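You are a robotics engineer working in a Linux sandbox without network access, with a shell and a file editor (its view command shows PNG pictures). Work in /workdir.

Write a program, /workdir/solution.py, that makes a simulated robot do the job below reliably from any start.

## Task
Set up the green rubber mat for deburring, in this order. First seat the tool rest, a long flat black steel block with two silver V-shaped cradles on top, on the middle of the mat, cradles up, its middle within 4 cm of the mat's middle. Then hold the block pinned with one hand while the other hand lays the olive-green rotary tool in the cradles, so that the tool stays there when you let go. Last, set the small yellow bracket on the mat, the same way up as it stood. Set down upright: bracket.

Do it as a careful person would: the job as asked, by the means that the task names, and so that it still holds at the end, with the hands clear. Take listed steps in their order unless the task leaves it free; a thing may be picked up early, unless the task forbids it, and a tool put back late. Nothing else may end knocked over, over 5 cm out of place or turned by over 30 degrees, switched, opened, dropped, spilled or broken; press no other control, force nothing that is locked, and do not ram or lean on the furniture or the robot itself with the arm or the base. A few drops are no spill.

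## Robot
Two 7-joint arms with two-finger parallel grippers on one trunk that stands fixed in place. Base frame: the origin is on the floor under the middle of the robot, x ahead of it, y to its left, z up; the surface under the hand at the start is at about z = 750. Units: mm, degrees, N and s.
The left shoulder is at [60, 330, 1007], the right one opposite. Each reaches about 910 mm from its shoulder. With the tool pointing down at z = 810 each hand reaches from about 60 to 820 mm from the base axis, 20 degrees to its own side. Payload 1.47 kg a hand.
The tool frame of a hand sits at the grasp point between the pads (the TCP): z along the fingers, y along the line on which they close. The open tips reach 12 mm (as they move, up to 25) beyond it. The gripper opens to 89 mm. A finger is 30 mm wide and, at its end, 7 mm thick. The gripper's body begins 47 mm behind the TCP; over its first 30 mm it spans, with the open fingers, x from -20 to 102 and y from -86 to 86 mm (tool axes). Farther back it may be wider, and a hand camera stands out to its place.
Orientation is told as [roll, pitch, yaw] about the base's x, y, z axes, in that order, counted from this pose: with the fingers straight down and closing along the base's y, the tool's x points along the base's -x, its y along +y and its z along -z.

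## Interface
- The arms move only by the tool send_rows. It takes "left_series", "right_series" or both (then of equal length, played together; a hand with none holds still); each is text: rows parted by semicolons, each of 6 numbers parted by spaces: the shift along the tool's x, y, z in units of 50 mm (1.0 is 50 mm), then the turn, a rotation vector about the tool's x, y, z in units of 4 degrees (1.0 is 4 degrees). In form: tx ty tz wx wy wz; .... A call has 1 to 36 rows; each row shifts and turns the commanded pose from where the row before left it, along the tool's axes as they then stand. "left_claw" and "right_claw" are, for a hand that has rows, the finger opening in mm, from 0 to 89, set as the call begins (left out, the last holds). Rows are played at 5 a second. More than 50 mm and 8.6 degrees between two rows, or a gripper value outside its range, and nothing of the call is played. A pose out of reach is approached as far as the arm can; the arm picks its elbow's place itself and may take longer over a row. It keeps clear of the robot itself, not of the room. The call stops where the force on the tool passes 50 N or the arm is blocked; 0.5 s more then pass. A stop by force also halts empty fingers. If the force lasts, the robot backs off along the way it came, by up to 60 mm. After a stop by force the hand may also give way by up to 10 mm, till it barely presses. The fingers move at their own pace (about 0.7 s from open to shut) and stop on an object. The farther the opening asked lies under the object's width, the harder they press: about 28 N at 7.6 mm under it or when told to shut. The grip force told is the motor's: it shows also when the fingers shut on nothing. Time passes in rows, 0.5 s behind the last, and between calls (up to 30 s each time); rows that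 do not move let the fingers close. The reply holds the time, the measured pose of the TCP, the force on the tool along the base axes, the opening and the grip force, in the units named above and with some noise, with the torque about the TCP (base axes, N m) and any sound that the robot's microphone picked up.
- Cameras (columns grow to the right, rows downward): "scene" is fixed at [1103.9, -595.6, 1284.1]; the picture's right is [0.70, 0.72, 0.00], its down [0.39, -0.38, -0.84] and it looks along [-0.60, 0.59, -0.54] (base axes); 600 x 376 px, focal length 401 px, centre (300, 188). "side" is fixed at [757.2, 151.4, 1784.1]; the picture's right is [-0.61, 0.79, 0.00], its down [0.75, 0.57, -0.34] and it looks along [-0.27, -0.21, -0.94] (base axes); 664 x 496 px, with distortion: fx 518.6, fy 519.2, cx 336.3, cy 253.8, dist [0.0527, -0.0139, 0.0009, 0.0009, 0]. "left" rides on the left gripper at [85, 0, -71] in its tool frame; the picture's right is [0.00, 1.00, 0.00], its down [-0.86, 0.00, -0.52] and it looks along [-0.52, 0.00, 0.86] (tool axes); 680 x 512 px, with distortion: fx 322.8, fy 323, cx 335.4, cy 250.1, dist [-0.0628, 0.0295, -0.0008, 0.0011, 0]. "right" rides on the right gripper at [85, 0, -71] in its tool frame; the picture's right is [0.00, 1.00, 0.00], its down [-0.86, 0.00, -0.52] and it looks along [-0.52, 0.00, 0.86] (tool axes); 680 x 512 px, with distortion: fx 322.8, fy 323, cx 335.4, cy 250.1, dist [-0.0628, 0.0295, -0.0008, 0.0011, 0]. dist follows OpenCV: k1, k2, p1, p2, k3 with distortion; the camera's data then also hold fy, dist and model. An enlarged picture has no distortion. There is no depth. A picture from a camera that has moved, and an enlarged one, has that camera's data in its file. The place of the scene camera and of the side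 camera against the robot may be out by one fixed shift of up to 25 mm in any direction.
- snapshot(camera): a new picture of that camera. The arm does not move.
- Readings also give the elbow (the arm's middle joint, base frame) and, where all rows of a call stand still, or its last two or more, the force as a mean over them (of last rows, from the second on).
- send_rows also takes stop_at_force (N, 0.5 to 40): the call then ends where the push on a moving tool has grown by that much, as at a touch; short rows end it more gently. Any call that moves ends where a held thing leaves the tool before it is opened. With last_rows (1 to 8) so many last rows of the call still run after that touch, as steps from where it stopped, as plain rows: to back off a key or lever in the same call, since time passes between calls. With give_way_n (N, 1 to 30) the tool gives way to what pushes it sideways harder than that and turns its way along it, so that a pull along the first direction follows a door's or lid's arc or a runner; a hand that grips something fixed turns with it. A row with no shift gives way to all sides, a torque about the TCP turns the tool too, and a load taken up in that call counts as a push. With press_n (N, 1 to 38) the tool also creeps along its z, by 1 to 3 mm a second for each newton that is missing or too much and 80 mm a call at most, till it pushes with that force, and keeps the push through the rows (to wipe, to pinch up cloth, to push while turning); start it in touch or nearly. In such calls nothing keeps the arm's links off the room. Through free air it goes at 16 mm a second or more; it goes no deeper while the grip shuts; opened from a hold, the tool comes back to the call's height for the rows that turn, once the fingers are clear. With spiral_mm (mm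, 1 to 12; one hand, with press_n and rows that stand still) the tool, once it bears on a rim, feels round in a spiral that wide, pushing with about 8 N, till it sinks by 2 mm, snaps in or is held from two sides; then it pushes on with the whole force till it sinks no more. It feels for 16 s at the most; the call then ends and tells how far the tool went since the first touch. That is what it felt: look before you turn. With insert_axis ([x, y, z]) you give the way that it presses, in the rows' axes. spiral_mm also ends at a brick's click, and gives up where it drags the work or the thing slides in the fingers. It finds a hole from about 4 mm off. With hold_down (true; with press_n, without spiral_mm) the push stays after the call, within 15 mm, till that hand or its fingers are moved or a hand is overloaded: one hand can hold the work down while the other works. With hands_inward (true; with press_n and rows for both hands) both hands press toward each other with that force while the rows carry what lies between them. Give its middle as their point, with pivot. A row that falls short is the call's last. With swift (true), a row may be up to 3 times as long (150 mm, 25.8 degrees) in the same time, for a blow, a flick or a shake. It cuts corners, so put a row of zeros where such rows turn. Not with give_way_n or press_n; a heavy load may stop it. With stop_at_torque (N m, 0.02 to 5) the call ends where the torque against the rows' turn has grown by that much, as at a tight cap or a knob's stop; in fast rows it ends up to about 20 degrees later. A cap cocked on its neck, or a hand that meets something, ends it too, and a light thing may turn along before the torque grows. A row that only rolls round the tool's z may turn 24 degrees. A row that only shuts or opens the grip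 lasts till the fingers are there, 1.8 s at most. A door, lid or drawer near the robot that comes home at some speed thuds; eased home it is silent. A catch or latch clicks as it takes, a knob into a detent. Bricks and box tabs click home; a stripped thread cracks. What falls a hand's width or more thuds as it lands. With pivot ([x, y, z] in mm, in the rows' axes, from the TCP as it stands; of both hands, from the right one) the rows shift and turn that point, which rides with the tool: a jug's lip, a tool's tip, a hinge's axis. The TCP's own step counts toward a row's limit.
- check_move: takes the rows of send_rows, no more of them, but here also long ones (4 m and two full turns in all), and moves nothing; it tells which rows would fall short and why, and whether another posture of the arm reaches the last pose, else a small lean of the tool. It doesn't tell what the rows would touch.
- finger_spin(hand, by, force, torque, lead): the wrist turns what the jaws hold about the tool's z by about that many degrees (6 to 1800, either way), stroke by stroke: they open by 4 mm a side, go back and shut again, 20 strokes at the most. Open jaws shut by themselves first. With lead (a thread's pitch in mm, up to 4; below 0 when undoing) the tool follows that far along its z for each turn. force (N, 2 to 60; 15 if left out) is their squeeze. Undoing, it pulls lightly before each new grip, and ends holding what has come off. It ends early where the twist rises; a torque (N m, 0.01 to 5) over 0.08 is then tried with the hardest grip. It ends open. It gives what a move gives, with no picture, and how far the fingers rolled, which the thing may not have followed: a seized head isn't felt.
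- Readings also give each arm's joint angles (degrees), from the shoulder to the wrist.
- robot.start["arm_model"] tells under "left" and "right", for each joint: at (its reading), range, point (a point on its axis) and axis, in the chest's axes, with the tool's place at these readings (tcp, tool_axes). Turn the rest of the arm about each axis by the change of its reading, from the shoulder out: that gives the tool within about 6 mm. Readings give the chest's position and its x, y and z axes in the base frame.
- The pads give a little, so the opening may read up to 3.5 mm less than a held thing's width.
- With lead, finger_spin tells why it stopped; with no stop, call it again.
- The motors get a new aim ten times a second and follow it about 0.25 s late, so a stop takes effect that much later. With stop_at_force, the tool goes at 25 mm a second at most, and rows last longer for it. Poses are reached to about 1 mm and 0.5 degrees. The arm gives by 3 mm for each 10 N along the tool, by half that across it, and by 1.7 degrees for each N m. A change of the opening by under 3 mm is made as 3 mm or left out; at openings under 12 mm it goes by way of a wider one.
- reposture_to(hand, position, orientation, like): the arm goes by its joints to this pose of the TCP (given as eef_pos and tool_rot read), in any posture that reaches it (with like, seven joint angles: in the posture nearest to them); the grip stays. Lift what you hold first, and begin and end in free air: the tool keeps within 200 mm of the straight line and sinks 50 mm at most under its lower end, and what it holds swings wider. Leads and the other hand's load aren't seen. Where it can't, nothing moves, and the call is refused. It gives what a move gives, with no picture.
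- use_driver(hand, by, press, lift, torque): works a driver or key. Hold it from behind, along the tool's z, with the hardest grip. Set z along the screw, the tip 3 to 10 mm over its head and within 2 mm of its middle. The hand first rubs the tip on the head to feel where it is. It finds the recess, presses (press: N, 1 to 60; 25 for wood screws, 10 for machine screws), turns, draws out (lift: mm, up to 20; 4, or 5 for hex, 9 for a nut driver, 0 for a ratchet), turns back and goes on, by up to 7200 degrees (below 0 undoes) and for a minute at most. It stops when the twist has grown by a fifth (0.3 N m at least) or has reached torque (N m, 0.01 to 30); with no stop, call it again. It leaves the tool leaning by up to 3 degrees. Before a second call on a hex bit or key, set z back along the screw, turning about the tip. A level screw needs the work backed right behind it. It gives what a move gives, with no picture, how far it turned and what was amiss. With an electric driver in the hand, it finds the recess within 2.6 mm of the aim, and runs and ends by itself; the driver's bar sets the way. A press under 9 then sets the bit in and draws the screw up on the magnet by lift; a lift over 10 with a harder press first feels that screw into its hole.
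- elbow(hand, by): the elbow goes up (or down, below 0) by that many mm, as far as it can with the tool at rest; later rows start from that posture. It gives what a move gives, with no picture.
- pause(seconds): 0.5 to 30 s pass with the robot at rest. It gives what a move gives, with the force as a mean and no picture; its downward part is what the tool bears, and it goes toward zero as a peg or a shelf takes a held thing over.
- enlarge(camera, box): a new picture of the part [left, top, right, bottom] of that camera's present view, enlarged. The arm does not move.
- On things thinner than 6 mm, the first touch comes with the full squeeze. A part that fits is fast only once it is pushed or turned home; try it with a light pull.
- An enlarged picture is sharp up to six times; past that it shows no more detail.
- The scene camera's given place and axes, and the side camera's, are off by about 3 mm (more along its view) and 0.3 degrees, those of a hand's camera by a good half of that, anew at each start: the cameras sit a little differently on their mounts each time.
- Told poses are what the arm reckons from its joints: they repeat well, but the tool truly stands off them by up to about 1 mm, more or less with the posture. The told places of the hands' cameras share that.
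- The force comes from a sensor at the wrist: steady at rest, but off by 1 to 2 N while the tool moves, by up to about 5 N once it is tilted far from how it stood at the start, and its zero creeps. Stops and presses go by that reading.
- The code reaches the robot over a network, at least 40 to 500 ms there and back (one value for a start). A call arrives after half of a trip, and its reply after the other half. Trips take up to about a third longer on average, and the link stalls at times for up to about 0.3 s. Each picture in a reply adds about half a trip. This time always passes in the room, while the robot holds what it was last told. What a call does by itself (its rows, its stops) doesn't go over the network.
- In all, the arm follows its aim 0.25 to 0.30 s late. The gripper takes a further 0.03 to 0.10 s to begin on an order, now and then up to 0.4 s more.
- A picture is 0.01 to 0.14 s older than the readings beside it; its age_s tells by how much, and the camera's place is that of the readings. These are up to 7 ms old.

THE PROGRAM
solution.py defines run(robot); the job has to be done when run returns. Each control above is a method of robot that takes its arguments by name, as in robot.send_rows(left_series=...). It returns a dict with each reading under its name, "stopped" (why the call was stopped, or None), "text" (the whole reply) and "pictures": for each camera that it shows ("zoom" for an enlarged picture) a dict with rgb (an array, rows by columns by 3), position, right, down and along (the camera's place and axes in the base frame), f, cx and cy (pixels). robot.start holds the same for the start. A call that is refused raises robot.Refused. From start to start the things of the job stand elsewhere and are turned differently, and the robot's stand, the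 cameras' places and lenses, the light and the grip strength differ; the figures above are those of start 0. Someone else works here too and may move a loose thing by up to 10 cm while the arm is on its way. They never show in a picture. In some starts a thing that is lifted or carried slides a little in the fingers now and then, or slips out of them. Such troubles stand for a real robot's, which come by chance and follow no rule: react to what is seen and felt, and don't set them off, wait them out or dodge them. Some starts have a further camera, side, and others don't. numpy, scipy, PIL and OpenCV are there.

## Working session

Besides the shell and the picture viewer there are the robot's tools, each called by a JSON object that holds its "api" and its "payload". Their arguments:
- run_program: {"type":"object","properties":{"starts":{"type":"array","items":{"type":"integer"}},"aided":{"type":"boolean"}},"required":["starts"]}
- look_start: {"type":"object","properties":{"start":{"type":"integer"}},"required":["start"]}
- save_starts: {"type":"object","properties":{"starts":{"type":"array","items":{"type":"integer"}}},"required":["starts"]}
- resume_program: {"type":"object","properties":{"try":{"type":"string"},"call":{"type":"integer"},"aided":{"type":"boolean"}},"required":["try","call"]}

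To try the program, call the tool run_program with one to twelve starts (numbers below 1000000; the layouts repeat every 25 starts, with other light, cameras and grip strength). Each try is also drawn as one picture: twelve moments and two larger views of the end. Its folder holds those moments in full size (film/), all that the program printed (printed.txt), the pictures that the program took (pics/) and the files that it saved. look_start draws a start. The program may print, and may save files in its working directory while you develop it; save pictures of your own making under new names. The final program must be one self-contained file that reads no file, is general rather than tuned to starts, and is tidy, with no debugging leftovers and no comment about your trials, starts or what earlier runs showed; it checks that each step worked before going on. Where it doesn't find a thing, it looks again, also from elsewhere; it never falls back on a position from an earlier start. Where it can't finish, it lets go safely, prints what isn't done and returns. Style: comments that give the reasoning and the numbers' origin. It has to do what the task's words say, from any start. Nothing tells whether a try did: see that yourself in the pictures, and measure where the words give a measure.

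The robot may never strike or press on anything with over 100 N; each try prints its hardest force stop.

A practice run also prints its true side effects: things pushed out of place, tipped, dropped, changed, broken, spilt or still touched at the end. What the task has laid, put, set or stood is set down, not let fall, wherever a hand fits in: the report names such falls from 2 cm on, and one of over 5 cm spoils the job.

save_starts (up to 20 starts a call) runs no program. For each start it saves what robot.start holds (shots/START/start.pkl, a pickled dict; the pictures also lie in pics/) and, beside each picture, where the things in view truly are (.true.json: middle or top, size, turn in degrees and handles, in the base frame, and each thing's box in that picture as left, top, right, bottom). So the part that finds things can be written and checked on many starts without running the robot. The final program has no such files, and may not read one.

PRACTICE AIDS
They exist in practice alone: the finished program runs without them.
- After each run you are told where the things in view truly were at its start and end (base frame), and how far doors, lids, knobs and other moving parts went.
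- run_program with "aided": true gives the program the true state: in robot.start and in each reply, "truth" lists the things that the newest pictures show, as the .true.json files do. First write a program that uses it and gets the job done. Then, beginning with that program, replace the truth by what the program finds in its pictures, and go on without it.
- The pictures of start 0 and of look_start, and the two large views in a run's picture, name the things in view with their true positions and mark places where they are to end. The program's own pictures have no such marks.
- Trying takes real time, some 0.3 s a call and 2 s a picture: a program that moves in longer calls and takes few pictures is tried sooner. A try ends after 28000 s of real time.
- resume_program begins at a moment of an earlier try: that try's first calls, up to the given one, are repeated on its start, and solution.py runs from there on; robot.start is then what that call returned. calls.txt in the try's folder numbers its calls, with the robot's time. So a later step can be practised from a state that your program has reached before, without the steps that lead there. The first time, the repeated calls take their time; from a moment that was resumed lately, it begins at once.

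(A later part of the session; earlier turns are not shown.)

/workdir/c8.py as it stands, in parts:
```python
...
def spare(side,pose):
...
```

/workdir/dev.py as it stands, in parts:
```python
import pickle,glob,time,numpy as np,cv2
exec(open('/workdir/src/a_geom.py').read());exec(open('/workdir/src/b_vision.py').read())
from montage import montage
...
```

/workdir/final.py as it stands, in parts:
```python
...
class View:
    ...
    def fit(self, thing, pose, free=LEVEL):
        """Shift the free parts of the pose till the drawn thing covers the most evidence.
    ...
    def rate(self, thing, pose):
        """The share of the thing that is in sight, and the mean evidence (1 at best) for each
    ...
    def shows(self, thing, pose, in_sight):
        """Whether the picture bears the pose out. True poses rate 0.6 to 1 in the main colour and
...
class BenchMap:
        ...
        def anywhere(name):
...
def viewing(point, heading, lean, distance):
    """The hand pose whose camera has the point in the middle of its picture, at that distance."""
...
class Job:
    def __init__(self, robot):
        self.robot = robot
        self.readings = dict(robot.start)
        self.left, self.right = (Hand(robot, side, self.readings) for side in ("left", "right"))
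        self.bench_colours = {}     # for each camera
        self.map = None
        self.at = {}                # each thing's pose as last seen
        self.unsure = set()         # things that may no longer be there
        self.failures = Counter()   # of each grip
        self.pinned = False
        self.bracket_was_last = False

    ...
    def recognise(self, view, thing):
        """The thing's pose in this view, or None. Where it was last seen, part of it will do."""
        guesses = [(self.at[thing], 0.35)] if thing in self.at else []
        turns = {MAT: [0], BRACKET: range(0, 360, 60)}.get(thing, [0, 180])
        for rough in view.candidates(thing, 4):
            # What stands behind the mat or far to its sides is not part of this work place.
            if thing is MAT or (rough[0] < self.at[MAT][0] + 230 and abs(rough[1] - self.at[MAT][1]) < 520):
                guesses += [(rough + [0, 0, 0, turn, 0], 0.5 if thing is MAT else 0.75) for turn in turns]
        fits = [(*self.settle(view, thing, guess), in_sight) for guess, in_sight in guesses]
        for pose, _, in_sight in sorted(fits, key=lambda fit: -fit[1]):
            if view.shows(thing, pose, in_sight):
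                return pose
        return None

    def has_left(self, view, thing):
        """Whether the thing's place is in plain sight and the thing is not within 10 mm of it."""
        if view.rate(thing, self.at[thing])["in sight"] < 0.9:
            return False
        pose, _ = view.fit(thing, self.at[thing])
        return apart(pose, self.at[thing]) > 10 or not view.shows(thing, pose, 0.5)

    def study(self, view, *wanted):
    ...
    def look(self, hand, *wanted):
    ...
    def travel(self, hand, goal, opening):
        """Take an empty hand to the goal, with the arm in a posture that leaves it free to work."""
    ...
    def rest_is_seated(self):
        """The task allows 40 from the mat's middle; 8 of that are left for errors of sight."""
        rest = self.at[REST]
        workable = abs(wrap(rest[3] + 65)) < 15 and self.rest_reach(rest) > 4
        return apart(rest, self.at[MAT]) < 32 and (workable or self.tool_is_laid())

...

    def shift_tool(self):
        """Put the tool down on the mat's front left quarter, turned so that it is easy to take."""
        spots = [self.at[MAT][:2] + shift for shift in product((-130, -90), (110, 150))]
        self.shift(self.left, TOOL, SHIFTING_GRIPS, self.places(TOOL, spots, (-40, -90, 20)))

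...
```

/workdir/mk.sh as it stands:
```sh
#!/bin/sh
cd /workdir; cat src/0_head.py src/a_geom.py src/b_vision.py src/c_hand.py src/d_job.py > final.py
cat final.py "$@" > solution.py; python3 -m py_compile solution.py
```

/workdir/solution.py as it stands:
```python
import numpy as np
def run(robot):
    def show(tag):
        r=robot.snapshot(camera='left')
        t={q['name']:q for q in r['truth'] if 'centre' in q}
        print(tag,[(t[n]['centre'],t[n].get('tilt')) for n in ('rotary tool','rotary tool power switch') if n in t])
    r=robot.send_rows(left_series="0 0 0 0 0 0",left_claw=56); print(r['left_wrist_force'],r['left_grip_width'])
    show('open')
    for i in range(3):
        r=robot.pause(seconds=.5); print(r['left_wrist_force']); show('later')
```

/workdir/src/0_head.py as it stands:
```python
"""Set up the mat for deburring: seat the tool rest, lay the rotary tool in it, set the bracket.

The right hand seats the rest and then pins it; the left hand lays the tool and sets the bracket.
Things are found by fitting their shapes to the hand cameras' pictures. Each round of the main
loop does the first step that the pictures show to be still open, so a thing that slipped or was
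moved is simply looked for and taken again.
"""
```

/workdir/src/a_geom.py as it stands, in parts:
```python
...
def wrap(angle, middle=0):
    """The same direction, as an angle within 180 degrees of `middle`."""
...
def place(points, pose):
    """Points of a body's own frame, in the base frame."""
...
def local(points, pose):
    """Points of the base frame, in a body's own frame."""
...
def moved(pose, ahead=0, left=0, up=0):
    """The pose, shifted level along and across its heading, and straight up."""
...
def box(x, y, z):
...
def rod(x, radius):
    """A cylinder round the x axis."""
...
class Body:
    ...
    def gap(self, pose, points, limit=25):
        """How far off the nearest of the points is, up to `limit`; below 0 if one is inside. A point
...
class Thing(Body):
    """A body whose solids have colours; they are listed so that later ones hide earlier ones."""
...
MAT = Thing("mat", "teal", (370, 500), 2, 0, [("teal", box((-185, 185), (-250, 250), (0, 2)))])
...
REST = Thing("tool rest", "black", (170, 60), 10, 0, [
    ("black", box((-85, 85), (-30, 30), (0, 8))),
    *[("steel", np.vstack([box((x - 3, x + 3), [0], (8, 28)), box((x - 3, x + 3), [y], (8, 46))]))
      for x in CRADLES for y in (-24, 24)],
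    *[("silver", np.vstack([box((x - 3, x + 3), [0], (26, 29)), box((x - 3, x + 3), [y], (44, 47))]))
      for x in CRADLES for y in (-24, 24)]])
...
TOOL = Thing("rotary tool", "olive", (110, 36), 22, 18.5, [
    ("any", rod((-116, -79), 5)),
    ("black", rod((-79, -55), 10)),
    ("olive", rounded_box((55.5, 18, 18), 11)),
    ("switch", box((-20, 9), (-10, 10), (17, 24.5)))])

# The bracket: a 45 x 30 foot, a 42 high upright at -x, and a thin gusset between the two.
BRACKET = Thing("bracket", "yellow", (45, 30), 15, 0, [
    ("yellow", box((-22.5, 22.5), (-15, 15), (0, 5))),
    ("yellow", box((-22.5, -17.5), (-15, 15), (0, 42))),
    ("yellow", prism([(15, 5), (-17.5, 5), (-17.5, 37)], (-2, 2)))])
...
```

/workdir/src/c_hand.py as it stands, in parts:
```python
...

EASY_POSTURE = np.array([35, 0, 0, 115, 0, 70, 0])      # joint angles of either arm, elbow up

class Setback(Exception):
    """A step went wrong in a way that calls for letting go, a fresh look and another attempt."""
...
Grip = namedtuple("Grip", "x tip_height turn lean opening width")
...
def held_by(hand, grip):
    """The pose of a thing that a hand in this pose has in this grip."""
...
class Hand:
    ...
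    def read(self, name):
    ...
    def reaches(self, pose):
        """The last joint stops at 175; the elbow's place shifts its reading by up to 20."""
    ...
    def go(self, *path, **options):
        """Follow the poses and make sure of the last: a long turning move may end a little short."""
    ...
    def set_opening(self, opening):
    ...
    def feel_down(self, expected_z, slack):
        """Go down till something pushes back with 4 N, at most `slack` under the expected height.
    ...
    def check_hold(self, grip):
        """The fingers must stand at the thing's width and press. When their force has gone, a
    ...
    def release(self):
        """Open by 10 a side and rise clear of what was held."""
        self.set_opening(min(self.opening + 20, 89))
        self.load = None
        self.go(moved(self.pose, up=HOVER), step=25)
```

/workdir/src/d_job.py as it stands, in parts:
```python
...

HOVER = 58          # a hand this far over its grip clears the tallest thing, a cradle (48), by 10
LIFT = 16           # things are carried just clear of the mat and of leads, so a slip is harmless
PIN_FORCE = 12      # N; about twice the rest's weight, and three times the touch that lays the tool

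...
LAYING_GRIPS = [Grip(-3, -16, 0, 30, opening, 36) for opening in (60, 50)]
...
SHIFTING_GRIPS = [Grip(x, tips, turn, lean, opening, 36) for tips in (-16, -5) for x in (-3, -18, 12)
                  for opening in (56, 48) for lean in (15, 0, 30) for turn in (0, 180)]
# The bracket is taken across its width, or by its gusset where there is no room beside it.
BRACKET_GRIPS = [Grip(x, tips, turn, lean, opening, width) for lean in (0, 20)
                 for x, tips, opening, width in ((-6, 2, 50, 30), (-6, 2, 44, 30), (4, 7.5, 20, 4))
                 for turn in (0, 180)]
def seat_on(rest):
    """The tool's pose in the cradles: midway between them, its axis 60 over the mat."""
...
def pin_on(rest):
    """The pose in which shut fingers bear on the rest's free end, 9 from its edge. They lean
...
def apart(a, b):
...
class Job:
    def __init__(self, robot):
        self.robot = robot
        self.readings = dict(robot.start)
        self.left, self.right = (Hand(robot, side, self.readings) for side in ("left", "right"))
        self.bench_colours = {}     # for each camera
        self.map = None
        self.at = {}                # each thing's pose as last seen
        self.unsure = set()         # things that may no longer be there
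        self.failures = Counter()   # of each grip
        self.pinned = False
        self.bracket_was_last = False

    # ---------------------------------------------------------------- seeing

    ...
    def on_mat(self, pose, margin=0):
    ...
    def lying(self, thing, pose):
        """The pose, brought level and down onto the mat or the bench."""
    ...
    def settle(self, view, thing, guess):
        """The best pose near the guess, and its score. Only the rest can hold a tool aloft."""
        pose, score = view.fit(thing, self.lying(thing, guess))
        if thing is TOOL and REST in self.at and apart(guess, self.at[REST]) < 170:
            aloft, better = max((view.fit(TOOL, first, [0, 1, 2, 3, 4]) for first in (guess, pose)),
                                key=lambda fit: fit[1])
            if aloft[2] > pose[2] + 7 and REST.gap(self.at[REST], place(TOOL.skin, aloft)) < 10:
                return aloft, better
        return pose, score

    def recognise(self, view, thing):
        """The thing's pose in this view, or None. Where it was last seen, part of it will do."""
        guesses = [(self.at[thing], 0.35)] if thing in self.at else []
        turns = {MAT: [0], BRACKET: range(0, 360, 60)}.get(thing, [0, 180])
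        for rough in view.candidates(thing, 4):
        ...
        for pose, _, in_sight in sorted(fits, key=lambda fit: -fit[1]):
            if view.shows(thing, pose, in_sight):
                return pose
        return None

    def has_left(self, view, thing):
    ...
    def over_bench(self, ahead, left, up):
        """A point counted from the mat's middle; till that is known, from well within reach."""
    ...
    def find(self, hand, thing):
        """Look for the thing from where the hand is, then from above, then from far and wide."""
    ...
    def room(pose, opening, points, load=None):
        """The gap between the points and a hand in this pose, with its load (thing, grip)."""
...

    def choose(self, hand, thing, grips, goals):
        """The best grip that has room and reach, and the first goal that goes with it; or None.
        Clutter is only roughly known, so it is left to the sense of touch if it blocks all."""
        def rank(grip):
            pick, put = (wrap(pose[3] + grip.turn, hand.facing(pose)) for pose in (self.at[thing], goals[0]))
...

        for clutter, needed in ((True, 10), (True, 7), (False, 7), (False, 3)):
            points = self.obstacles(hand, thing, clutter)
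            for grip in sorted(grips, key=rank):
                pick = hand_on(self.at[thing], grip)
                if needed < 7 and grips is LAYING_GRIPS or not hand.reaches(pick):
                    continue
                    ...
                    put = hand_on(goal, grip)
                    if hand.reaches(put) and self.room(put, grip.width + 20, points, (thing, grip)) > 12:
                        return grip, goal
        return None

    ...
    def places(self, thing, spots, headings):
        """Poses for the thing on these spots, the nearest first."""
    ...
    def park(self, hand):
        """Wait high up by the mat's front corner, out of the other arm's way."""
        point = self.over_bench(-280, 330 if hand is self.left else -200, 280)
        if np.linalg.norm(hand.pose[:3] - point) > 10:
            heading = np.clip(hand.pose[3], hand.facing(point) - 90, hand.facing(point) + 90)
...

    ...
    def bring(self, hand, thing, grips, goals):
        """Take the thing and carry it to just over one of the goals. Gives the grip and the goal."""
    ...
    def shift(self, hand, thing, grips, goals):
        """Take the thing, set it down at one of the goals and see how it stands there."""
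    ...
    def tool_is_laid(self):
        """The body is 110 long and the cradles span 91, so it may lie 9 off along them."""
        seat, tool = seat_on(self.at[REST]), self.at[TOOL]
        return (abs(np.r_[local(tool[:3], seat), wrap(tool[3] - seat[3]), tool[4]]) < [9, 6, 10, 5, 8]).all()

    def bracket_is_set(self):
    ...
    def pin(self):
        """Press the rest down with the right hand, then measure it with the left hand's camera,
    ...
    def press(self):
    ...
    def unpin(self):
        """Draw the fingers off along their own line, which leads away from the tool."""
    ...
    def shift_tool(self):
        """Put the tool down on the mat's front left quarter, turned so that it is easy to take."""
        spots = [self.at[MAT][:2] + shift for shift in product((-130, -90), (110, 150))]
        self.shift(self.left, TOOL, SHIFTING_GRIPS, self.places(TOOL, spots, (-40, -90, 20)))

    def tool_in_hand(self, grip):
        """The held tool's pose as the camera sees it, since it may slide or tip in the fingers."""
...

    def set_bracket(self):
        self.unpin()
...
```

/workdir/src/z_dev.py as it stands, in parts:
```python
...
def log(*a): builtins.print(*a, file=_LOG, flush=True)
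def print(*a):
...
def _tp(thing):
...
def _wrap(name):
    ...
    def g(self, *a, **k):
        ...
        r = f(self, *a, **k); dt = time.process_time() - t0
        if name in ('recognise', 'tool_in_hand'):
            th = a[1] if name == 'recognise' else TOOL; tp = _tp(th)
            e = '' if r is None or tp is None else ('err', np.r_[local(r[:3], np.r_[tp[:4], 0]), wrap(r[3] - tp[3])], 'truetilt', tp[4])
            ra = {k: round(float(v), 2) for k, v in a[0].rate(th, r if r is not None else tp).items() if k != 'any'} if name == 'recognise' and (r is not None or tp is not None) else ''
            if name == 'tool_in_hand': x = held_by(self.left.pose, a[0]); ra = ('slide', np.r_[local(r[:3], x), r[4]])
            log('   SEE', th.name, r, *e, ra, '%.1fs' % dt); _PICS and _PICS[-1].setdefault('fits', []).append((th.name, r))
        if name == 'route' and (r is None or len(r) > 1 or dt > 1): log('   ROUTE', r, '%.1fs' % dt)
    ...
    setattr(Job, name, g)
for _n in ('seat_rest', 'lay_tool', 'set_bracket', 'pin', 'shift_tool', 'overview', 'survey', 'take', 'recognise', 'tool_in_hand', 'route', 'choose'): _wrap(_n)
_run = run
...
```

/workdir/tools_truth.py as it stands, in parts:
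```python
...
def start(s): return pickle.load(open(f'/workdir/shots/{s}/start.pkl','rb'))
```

```bash
cd /workdir && cat > ed.py <<'E'
H='/workdir/src/c_hand.py'; J='/workdir/src/d_job.py'; G='/workdir/src/a_geom.py'; V='/workdir/src/b_vision.py'; D='/workdir/src/z_dev.py'
def sub(path, old, new):
    s=open(path).read()
    assert s.count(old)==1, (path, old, s.count(old))
    open(path,'w').write(s.replace(old,new))
E
python3 - <<'E'
import sys; sys.path.insert(0,'/workdir')
from ed import *
sub(G,'''    ("switch", box((-20, 9), (-10, 10), (17, 24.5)))])
''','''    ("switch", box((-20, 9), (-10, 10), (17, 24.5)))])
# How it looks once it has rolled: the body shows 36 to 42 wide, and the switch may be anywhere.
ROLLED_TOOL = Thing(TOOL.name, "olive", (110, 36), 22, 18.5, [
    *TOOL.parts[:2], ("olive", np.vstack([rod((-49, 49), 20), rod((-55.5, 55.5), 12)]))])
''')
sub(H,'''        """Open by 10 a side and rise clear of what was held."""
        self.set_opening(min(self.opening + 20, 89))
        self.load = None
''','''        """Open a little first, so that the thing settles between the fingers and cannot topple or
        roll; then open wide and rise clear of it."""
        width = self.opening
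        for extra in (4, RELEASE):
            self.set_opening(min(width + extra, 89))
        self.load = None
''')
sub(H,'''EASY_POSTURE =''','''HOVER = 58      # a hand this far over its grip clears the tallest thing, a cradle (48), by 10
RELEASE = 28    # opened by this much, the fingers clear the switch of a tool that rolls
EASY_POSTURE =''')
sub(J,'''HOVER = 58          # a hand this far over its grip clears the tallest thing, a cradle (48), by 10
''','')
sub(J,'''# The bracket is taken across its width,''','''# A tool that has rolled may have its switch at the side, so it is taken near an end. The
# fingertips then come down over a cradle and have to stay above it.
ROLLED_LAYING_GRIPS = [Grip(-42, -7, 0, 30, opening, 36) for opening in (64, 54)]
ROLLED_SHIFTING_GRIPS = [Grip(x, tips, turn, 0, opening, 36) for tips in (-16, -7) for x in (31, -41)
                         for opening in (64, 54) for turn in (0, 180)]
# The bracket is taken across its width,''')
sub(J,'''        self.pinned = False
        self.bracket_was_last = False

''','''        self.tool_shape = TOOL      # or ROLLED_TOOL
        self.pinned = False
        self.bracket_was_last = False

''')
sub(J,'''        if thing is TOOL and REST in self.at and apart(guess, self.at[REST]) < 170:
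            aloft, better = max((view.fit(TOOL, first, [0, 1, 2, 3, 4]) for first in (guess, pose)),
''','''        if thing in (TOOL, ROLLED_TOOL) and REST in self.at and apart(guess, self.at[REST]) < 170:
            aloft, better = max((view.fit(thing, first, [0, 1, 2, 3, 4]) for first in (guess, pose)),
''')
sub(J,'''            if view.shows(thing, pose, in_sight):
                return pose
        return None
''','''            shape = thing
            if thing is TOOL and view.rate(TOOL, pose)["switch"] < 0:       # on top, it rates over 0.35
                shape = ROLLED_TOOL
                pose, _ = self.settle(view, shape, pose)
            if view.shows(shape, pose, in_sight):
                if thing is TOOL:
                    self.tool_shape = shape
                return pose
        return None
''')
sub(J,'''    def choose(self, hand, thing, grips, goals):
        """The best grip that has room and reach, and the first goal that goes with it; or None.
        Clutter is only roughly known, so it is left to the sense of touch if it blocks all."""
''','''    def choose(self, hand, thing, grips, goals, least_room=3):
        """The best grip that has room and reach, and the first goal that goes with it; or None.
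        Clutter is only roughly known, so it is left to the sense of touch if it blocks all."""
''')
sub(J,"(False, 7), (False, 3)):","(False, 7), (False, least_room)):")
sub(J,"if needed < 7 and grips is LAYING_GRIPS or not hand.reaches(pick):","if not hand.reaches(pick):")
sub(J,"self.room(put, grip.width + 20, points","self.room(put, grip.width + RELEASE, points")
sub(J,'''        """Wait high up by the mat's front corner, out of the other arm's way."""
        point = self.over_bench(-280, 330 if hand is self.left else -200, 280)
''','''        """Wait high up by the mat's front corner: out of the other arm's way, yet not folded up."""
        point = self.over_bench(-280, 330 if hand is self.left else -200, 280)
        point[0] = max(point[0], hand.shoulder[0] + 330)
''')
sub(J,'''        """The body is 110 long and the cradles span 91, so it may lie 9 off along them."""
        seat, tool = seat_on(self.at[REST]), self.at[TOOL]
        return (abs(np.r_[local(tool[:3], seat), wrap(tool[3] - seat[3]), tool[4]]) < [9, 6, 10, 5, 8]).all()
''','''        """The body is 110 long and the cradles span 91, so it may lie 10 off along them. If it has
        rolled onto an edge it lies 8 deeper and 3 to one side; that is in the cradles, too."""
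        seat, tool = moved(seat_on(self.at[REST]), up=-4), self.at[TOOL]
        return (abs(np.r_[local(tool[:3], seat), wrap(tool[3] - seat[3]), tool[4]]) < [10, 9, 13, 7, 8]).all()
''')
sub(J,"        self.shift(self.left, TOOL, SHIFTING_GRIPS, self.places(TOOL, spots, (-40, -90, 20)))",
"        grips = SHIFTING_GRIPS if self.tool_shape is TOOL else ROLLED_SHIFTING_GRIPS\n        self.shift(self.left, TOOL, grips, self.places(TOOL, spots, (-40, -90, 20)))")
s=open(J).read()
a=s.index("    def tool_in_hand("); b=s.index("    def set_bracket(")
s=s[:a]+'''    def laying_pose(self, grip):
        """The left hand's pose that seats the tool, as the camera sees it lie in the fingers now.
        The camera tells its tilt to 3 degrees, so only what goes beyond that is taken out."""
        hand, view = self.left.pose, self.view("left")
        expected = held_by(hand, grip)
        tool, _ = view.fit(self.tool_shape, expected, [0, 1, 2, 4])
        slide = np.r_[local(tool[:3], expected), tool[4] - expected[4]]
        if view.rate(TOOL, tool)["olive"] < 0.1 or (abs(slide) > [12, 7, 12, 10]).any():
            raise Setback("the rotary tool has slid too far in the fingers")
        seat = np.r_[seat_on(self.at[REST])[:4], np.clip(tool[4], -3, 3)]
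        return np.r_[place(local(hand[:3], tool), seat), hand[3:] + seat[3:] - tool[3:]]

    def free_tool(self):
        """Make the tool easy to take: move the bracket out of its way, or else the tool itself."""
        if self.gap(BRACKET, TOOL) < 50 or self.on_mat(self.at[BRACKET]):
            spots = [spot for spot in self.map.spots(self.map.bench, 40) if apart(spot, self.at[TOOL]) > 130]
            self.shift(self.left, BRACKET, BRACKET_GRIPS, self.places(BRACKET, spots, [self.at[BRACKET][3]]))
        else:
            self.unpin()
            self.shift_tool()

    def lay_tool(self):
        left, seat = self.left, seat_on(self.at[REST])
        grips = LAYING_GRIPS if self.tool_shape is TOOL else ROLLED_LAYING_GRIPS
        beside = sorted((self.lying(TOOL, moved(seat, left=side)) for side in (-105, 105)),
                        key=lambda pose: apart(pose, self.at[TOOL]))
        in_the_way = not self.pinned and (self.gap(REST, TOOL) < 5 or self.room(
            pin_on(self.at[REST]), 0, place(TOOL.skin, self.at[TOOL])) < 10)
        if in_the_way or not self.choose(left, TOOL, grips, beside, least_room=7):
            return self.free_tool()
        if not self.pinned:
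            return self.pin()
        grip, _ = self.bring(left, TOOL, grips, beside)
        # The cradles' tips stand 6 over the seated tool's underside; cross them with 18 to spare.
        over = moved(self.laying_pose(grip), up=24)
        left.go(np.r_[left.pose[:2], over[2:]], over, step=25)
        left.check_hold(grip)
        laying = self.laying_pose(grip)
        left.go(np.r_[laying[:2], over[2], laying[3:]])
        if self.right.read("wrist_force")[2] < PIN_FORCE / 2:
            self.press()
        left.feel_down(laying[2] + 4, 12)
        left.release()
        self.at[TOOL] = seat
        self.find(left, TOOL)
        if self.tool_is_laid():
            self.unpin()
            self.find(left, TOOL)

'''+s[b:]
open(J,'w').write(s)
sub(D,"if name in ('recognise', 'tool_in_hand'):\n            th = a[1] if name == 'recognise' else TOOL; tp = _tp(th)","if name == 'laying_pose': log('   LAYING', r, 'hand', self.left.pose, 'true slide', _tp(TOOL) is not None and np.r_[local(_tp(TOOL)[:3], held_by(self.left.pose, a[0])), _tp(TOOL)[4]])\n        if name == 'recognise':\n            th = a[1]; tp = _tp(th)")
sub(D,"            if name == 'tool_in_hand': x = held_by(self.left.pose, a[0]); ra = ('slide', np.r_[local(r[:3], x), r[4]])\n","")
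sub(D,"'recognise', 'tool_in_hand', 'route'","'recognise', 'laying_pose', 'route'")
sub(D,"a[0].rate(th, r if","a[0].rate(self.tool_shape if th is TOOL else th, r if")
E
sh mk.sh src/z_dev.py; python3 - <<'E'
# offline check of the rolled tool's pictures
import sys,pickle; sys.path.insert(0,'/workdir')
from final import *
np.set_printoptions(suppress=True,precision=1)
d=pickle.load(open('/workdir/runs/014_start6/pics.pkl','rb'))
class R: start=pickle.load(open('/workdir/shots/6/start.pkl','rb'))
names={t.name:t for t in (MAT,REST,TOOL,BRACKET)}
for i,p in enumerate(d['pics']):
    if i<11: continue
    job=Job(R); job.map=1; job.bench_colours=d['bench']
    for h,(pos,rot,w) in p['hands'].items(): job.readings.update({h+'_eef_pos':pos,h+'_tool_rot':rot,h+'_grip_width':w})
    job.at={names[k]:v for k,v in p['at'].items()}
    p['rgb']=cv2.imdecode(p['rgb'],1)
    v=job.view(p['cam'],p)
    r=job.recognise(v,TOOL)
    if r is not None: job.at[TOOL]=r
    print(i,p['cam'],r,job.tool_shape is ROLLED_TOOL,r is not None and {k:round(float(x),2) for k,x in v.rate(job.tool_shape,r).items()}, job.tool_is_laid(), r is not None and local(r[:3],seat_on(job.at[REST])))
E
```

```text
11 left [ 597.2 -121.2  805.   291.8    7.9] True {'in sight': 0.98, 'any': 0.0, 'black': 0.9, 'olive': 0.67, 'ring': 0.84} True [-2.1  2.  -7. ]
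12 left [ 597.1 -121.1  802.8  291.9    5.6] True {'in sight': 1.0, 'any': 0.0, 'black': 0.85, 'olive': 0.65, 'ring': 0.84} True [-2.3  1.9 -9.2]
13 left [ 596.5 -124.9  804.6  289.9    6.3] True {'in sight': 0.83, 'any': 0.0, 'black': 0.96, 'olive': 0.88, 'ring': 0.9} True [ 1.  -0.1 -7.4]
14 left [ 598.3 -120.9  802.5  292.5    5.5] True {'in sight': 0.95, 'any': 0.0, 'black': 0.92, 'olive': 0.72, 'ring': 0.82} True [-1.9  3.1 -9.5]
15 right [627.  -91.3 770.5 293.7   0. ] True {'in sight': 1.0, 'any': 0.0, 'black': 0.09, 'olive': 0.62, 'ring': 0.96} False [-18.3  41.  -41.5]
16 left [ 596.6 -123.2  803.1  291.6    3.6] True {'in sight': 0.84, 'any': 0.0, 'black': 0.99, 'olive': 0.86, 'ring': 0.93} True [ 3.1 -1.5 -8.9]
17 left [ 598.1 -119.6  802.7  292.3    5.9] True {'in sight': 0.94, 'any': 0.0, 'black': 0.94, 'olive': 0.71, 'ring': 0.87} True [ 0.2  1.2 -9.3]
18 right [627.5 -86.9 770.5 293.5   0. ] True {'in sight': 1.0, 'any': 0.0, 'black': 0.26, 'olive': 0.69, 'ring': 0.94} False [-18.9  40.8 -41.5]
19 left [ 597.6 -123.   800.7  291.5    3.9] True {'in sight': 0.86, 'any': 0.0, 'black': 0.99, 'olive': 0.9, 'ring': 0.89} True [  2.7  -1.1 -11.3]
20 left [ 598.  -119.7  802.5  292.2    5.8] True {'in sight': 0.95, 'any': 0.0, 'black': 0.91, 'olive': 0.72, 'ring': 0.81} True [-0.3  0.5 -9.5]
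21 right [628.6 -88.1 770.5 294.4   0. ] True {'in sight': 1.0, 'any': 0.0, 'black': 0.14, 'olive': 0.61, 'ring': 0.96} False [-18.   40.8 -41.5]
22 left None False False True False
23 left None False False True False
24 left None False False True False
25 left [ 595.5 -121.3  806.6  290.     9.5] True {'in sight': 0.89, 'any': 0.0, 'black': 0.99, 'olive': 0.81, 'ring': 0.94} False [-0.2 -3.7 -5.4]
```

```bash
cd /workdir && python3 - <<'E'
import sys; sys.path.insert(0,'/workdir')
from ed import *
sub(J,'''        self.tool_shape = TOOL      # or ROLLED_TOOL
''','')
sub(J,'''        self.unsure = set()  ''','''        self.shape = {thing: thing for thing in (MAT, REST, TOOL, BRACKET)}     # and how it looked
        self.unsure = set()  ''')
sub(J,"fits = [(*self.settle(view, thing, guess), in_sight)","fits = [(*self.settle(view, self.shape[thing], guess), in_sight)")
sub(J,'''            shape = thing
            if thing is TOOL and view.rate(TOOL, pose)["switch"] < 0:       # on top, it rates over 0.35
                shape = ROLLED_TOOL
                pose, _ = self.settle(view, shape, pose)
            if view.shows(shape, pose, in_sight):
                if thing is TOOL:
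                    self.tool_shape = shape
                return pose
''','''            # The tool's switch rates over 0.35 when it is on top, and about -0.45 when it is not.
            shape = ROLLED_TOOL if view.rate(thing, pose).get("switch", 0) < 0 else thing
            if shape is not self.shape[thing]:
                pose, _ = self.settle(view, shape, pose)
            if view.shows(shape, pose, in_sight):
                self.shape[thing] = shape
                return pose
''')
sub(J,'''        if view.rate(thing, self.at[thing])["in sight"] < 0.9:
            return False
        pose, _ = view.fit(thing, self.at[thing])
        return apart(pose, self.at[thing]) > 10 or not view.shows(thing, pose, 0.5)
''','''        shape, last = self.shape[thing], self.at[thing]
        if view.rate(shape, last)["in sight"] < 0.9:
            return False
        pose, _ = view.fit(shape, last)
        return apart(pose, last) > 10 or not view.shows(shape, pose, 0.5)
''')
s=open(J).read().replace("self.tool_shape","self.shape[TOOL]"); open(J,'w').write(s)
sub(J,"< [10, 9, 13, 7, 8]","< [10, 9, 13, 7, 13]")
sub(J,'''        rest = self.at[REST]
        self.travel(self.left, viewing(moved(rest, ahead=-18, up=28), rest[3], 30, 200), 89)
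        if not self.look(self.left, REST) or''','''        if not self.look_at_cradles(REST) or''')
sub(J,'''    def shift_tool(self):''','''    def look_at_cradles(self, thing):
        """Look from about where the left hand stands after laying the tool."""
        rest = self.at[REST]
        self.travel(self.left, viewing(moved(rest, ahead=-18, up=34), rest[3], 30, 210), 89)
        return self.look(self.left, thing)

    def shift_tool(self):''')
sub(J,'''        left, seat = self.left, seat_on(self.at[REST])
        grips''','''        left, seat = self.left, seat_on(self.at[REST])
        # From afar, a tool in the cradles looks much like one on the mat beside them.
        if apart(self.at[TOOL], seat) < 70 and self.look_at_cradles(TOOL) and self.tool_is_laid():
            return
        grips''')
sub(D,"self.tool_shape if th is TOOL else th","self.shape[th]")
E
sh mk.sh src/z_dev.py; cat > off.py <<'E'
# offline replay of a run's pictures: off.py run thing first
import sys,pickle; sys.path.insert(0,'/workdir')
from final import *
np.set_printoptions(suppress=True,precision=1)
names={t.name:t for t in (MAT,REST,TOOL,BRACKET)}
def load(run):
    return pickle.load(open(f'/workdir/runs/{run}/pics.pkl','rb'))
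def job_at(d,i):
    class R: start=pickle.load(open('/workdir/shots/6/start.pkl','rb'))
    p=dict(d['pics'][i]); job=Job(R); job.map=1; job.bench_colours=d['bench']
    for h,(pos,rot,w) in p['hands'].items(): job.readings.update({h+'_eef_pos':pos,h+'_tool_rot':rot,h+'_grip_width':w})
    job.at={names[k]:v for k,v in p['at'].items()}
    p['rgb']=cv2.imdecode(p['rgb'],1)
    return job,p
E
python3 - <<'E'
from off import *
d=load('014_start6')
for i in (11,15,18,21,25):
    job,p=job_at(d,i)
    if i>11: job.shape[TOOL]=ROLLED_TOOL
    v=job.view(p['cam'],p); print(job.has_left(v,TOOL),end=' ')
    r=job.recognise(v,TOOL)
    if r is not None: job.at[TOOL]=r
    print(i,p['cam'],r,job.shape[TOOL] is ROLLED_TOOL,job.tool_is_laid())
E
```

```text
False 11 left [ 597.2 -121.2  805.   291.8    7.9] True True
False 15 right [ 602.2 -115.6  795.7  294.9   -0.9] True True
False 18 right [ 599.8 -116.4  798.5  288.1    4. ] True True
False 21 right [ 601.5 -114.3  797.6  288.6    3.2] True True
False 25 left [ 597.4 -122.8  802.2  290.5    6.7] True True
```

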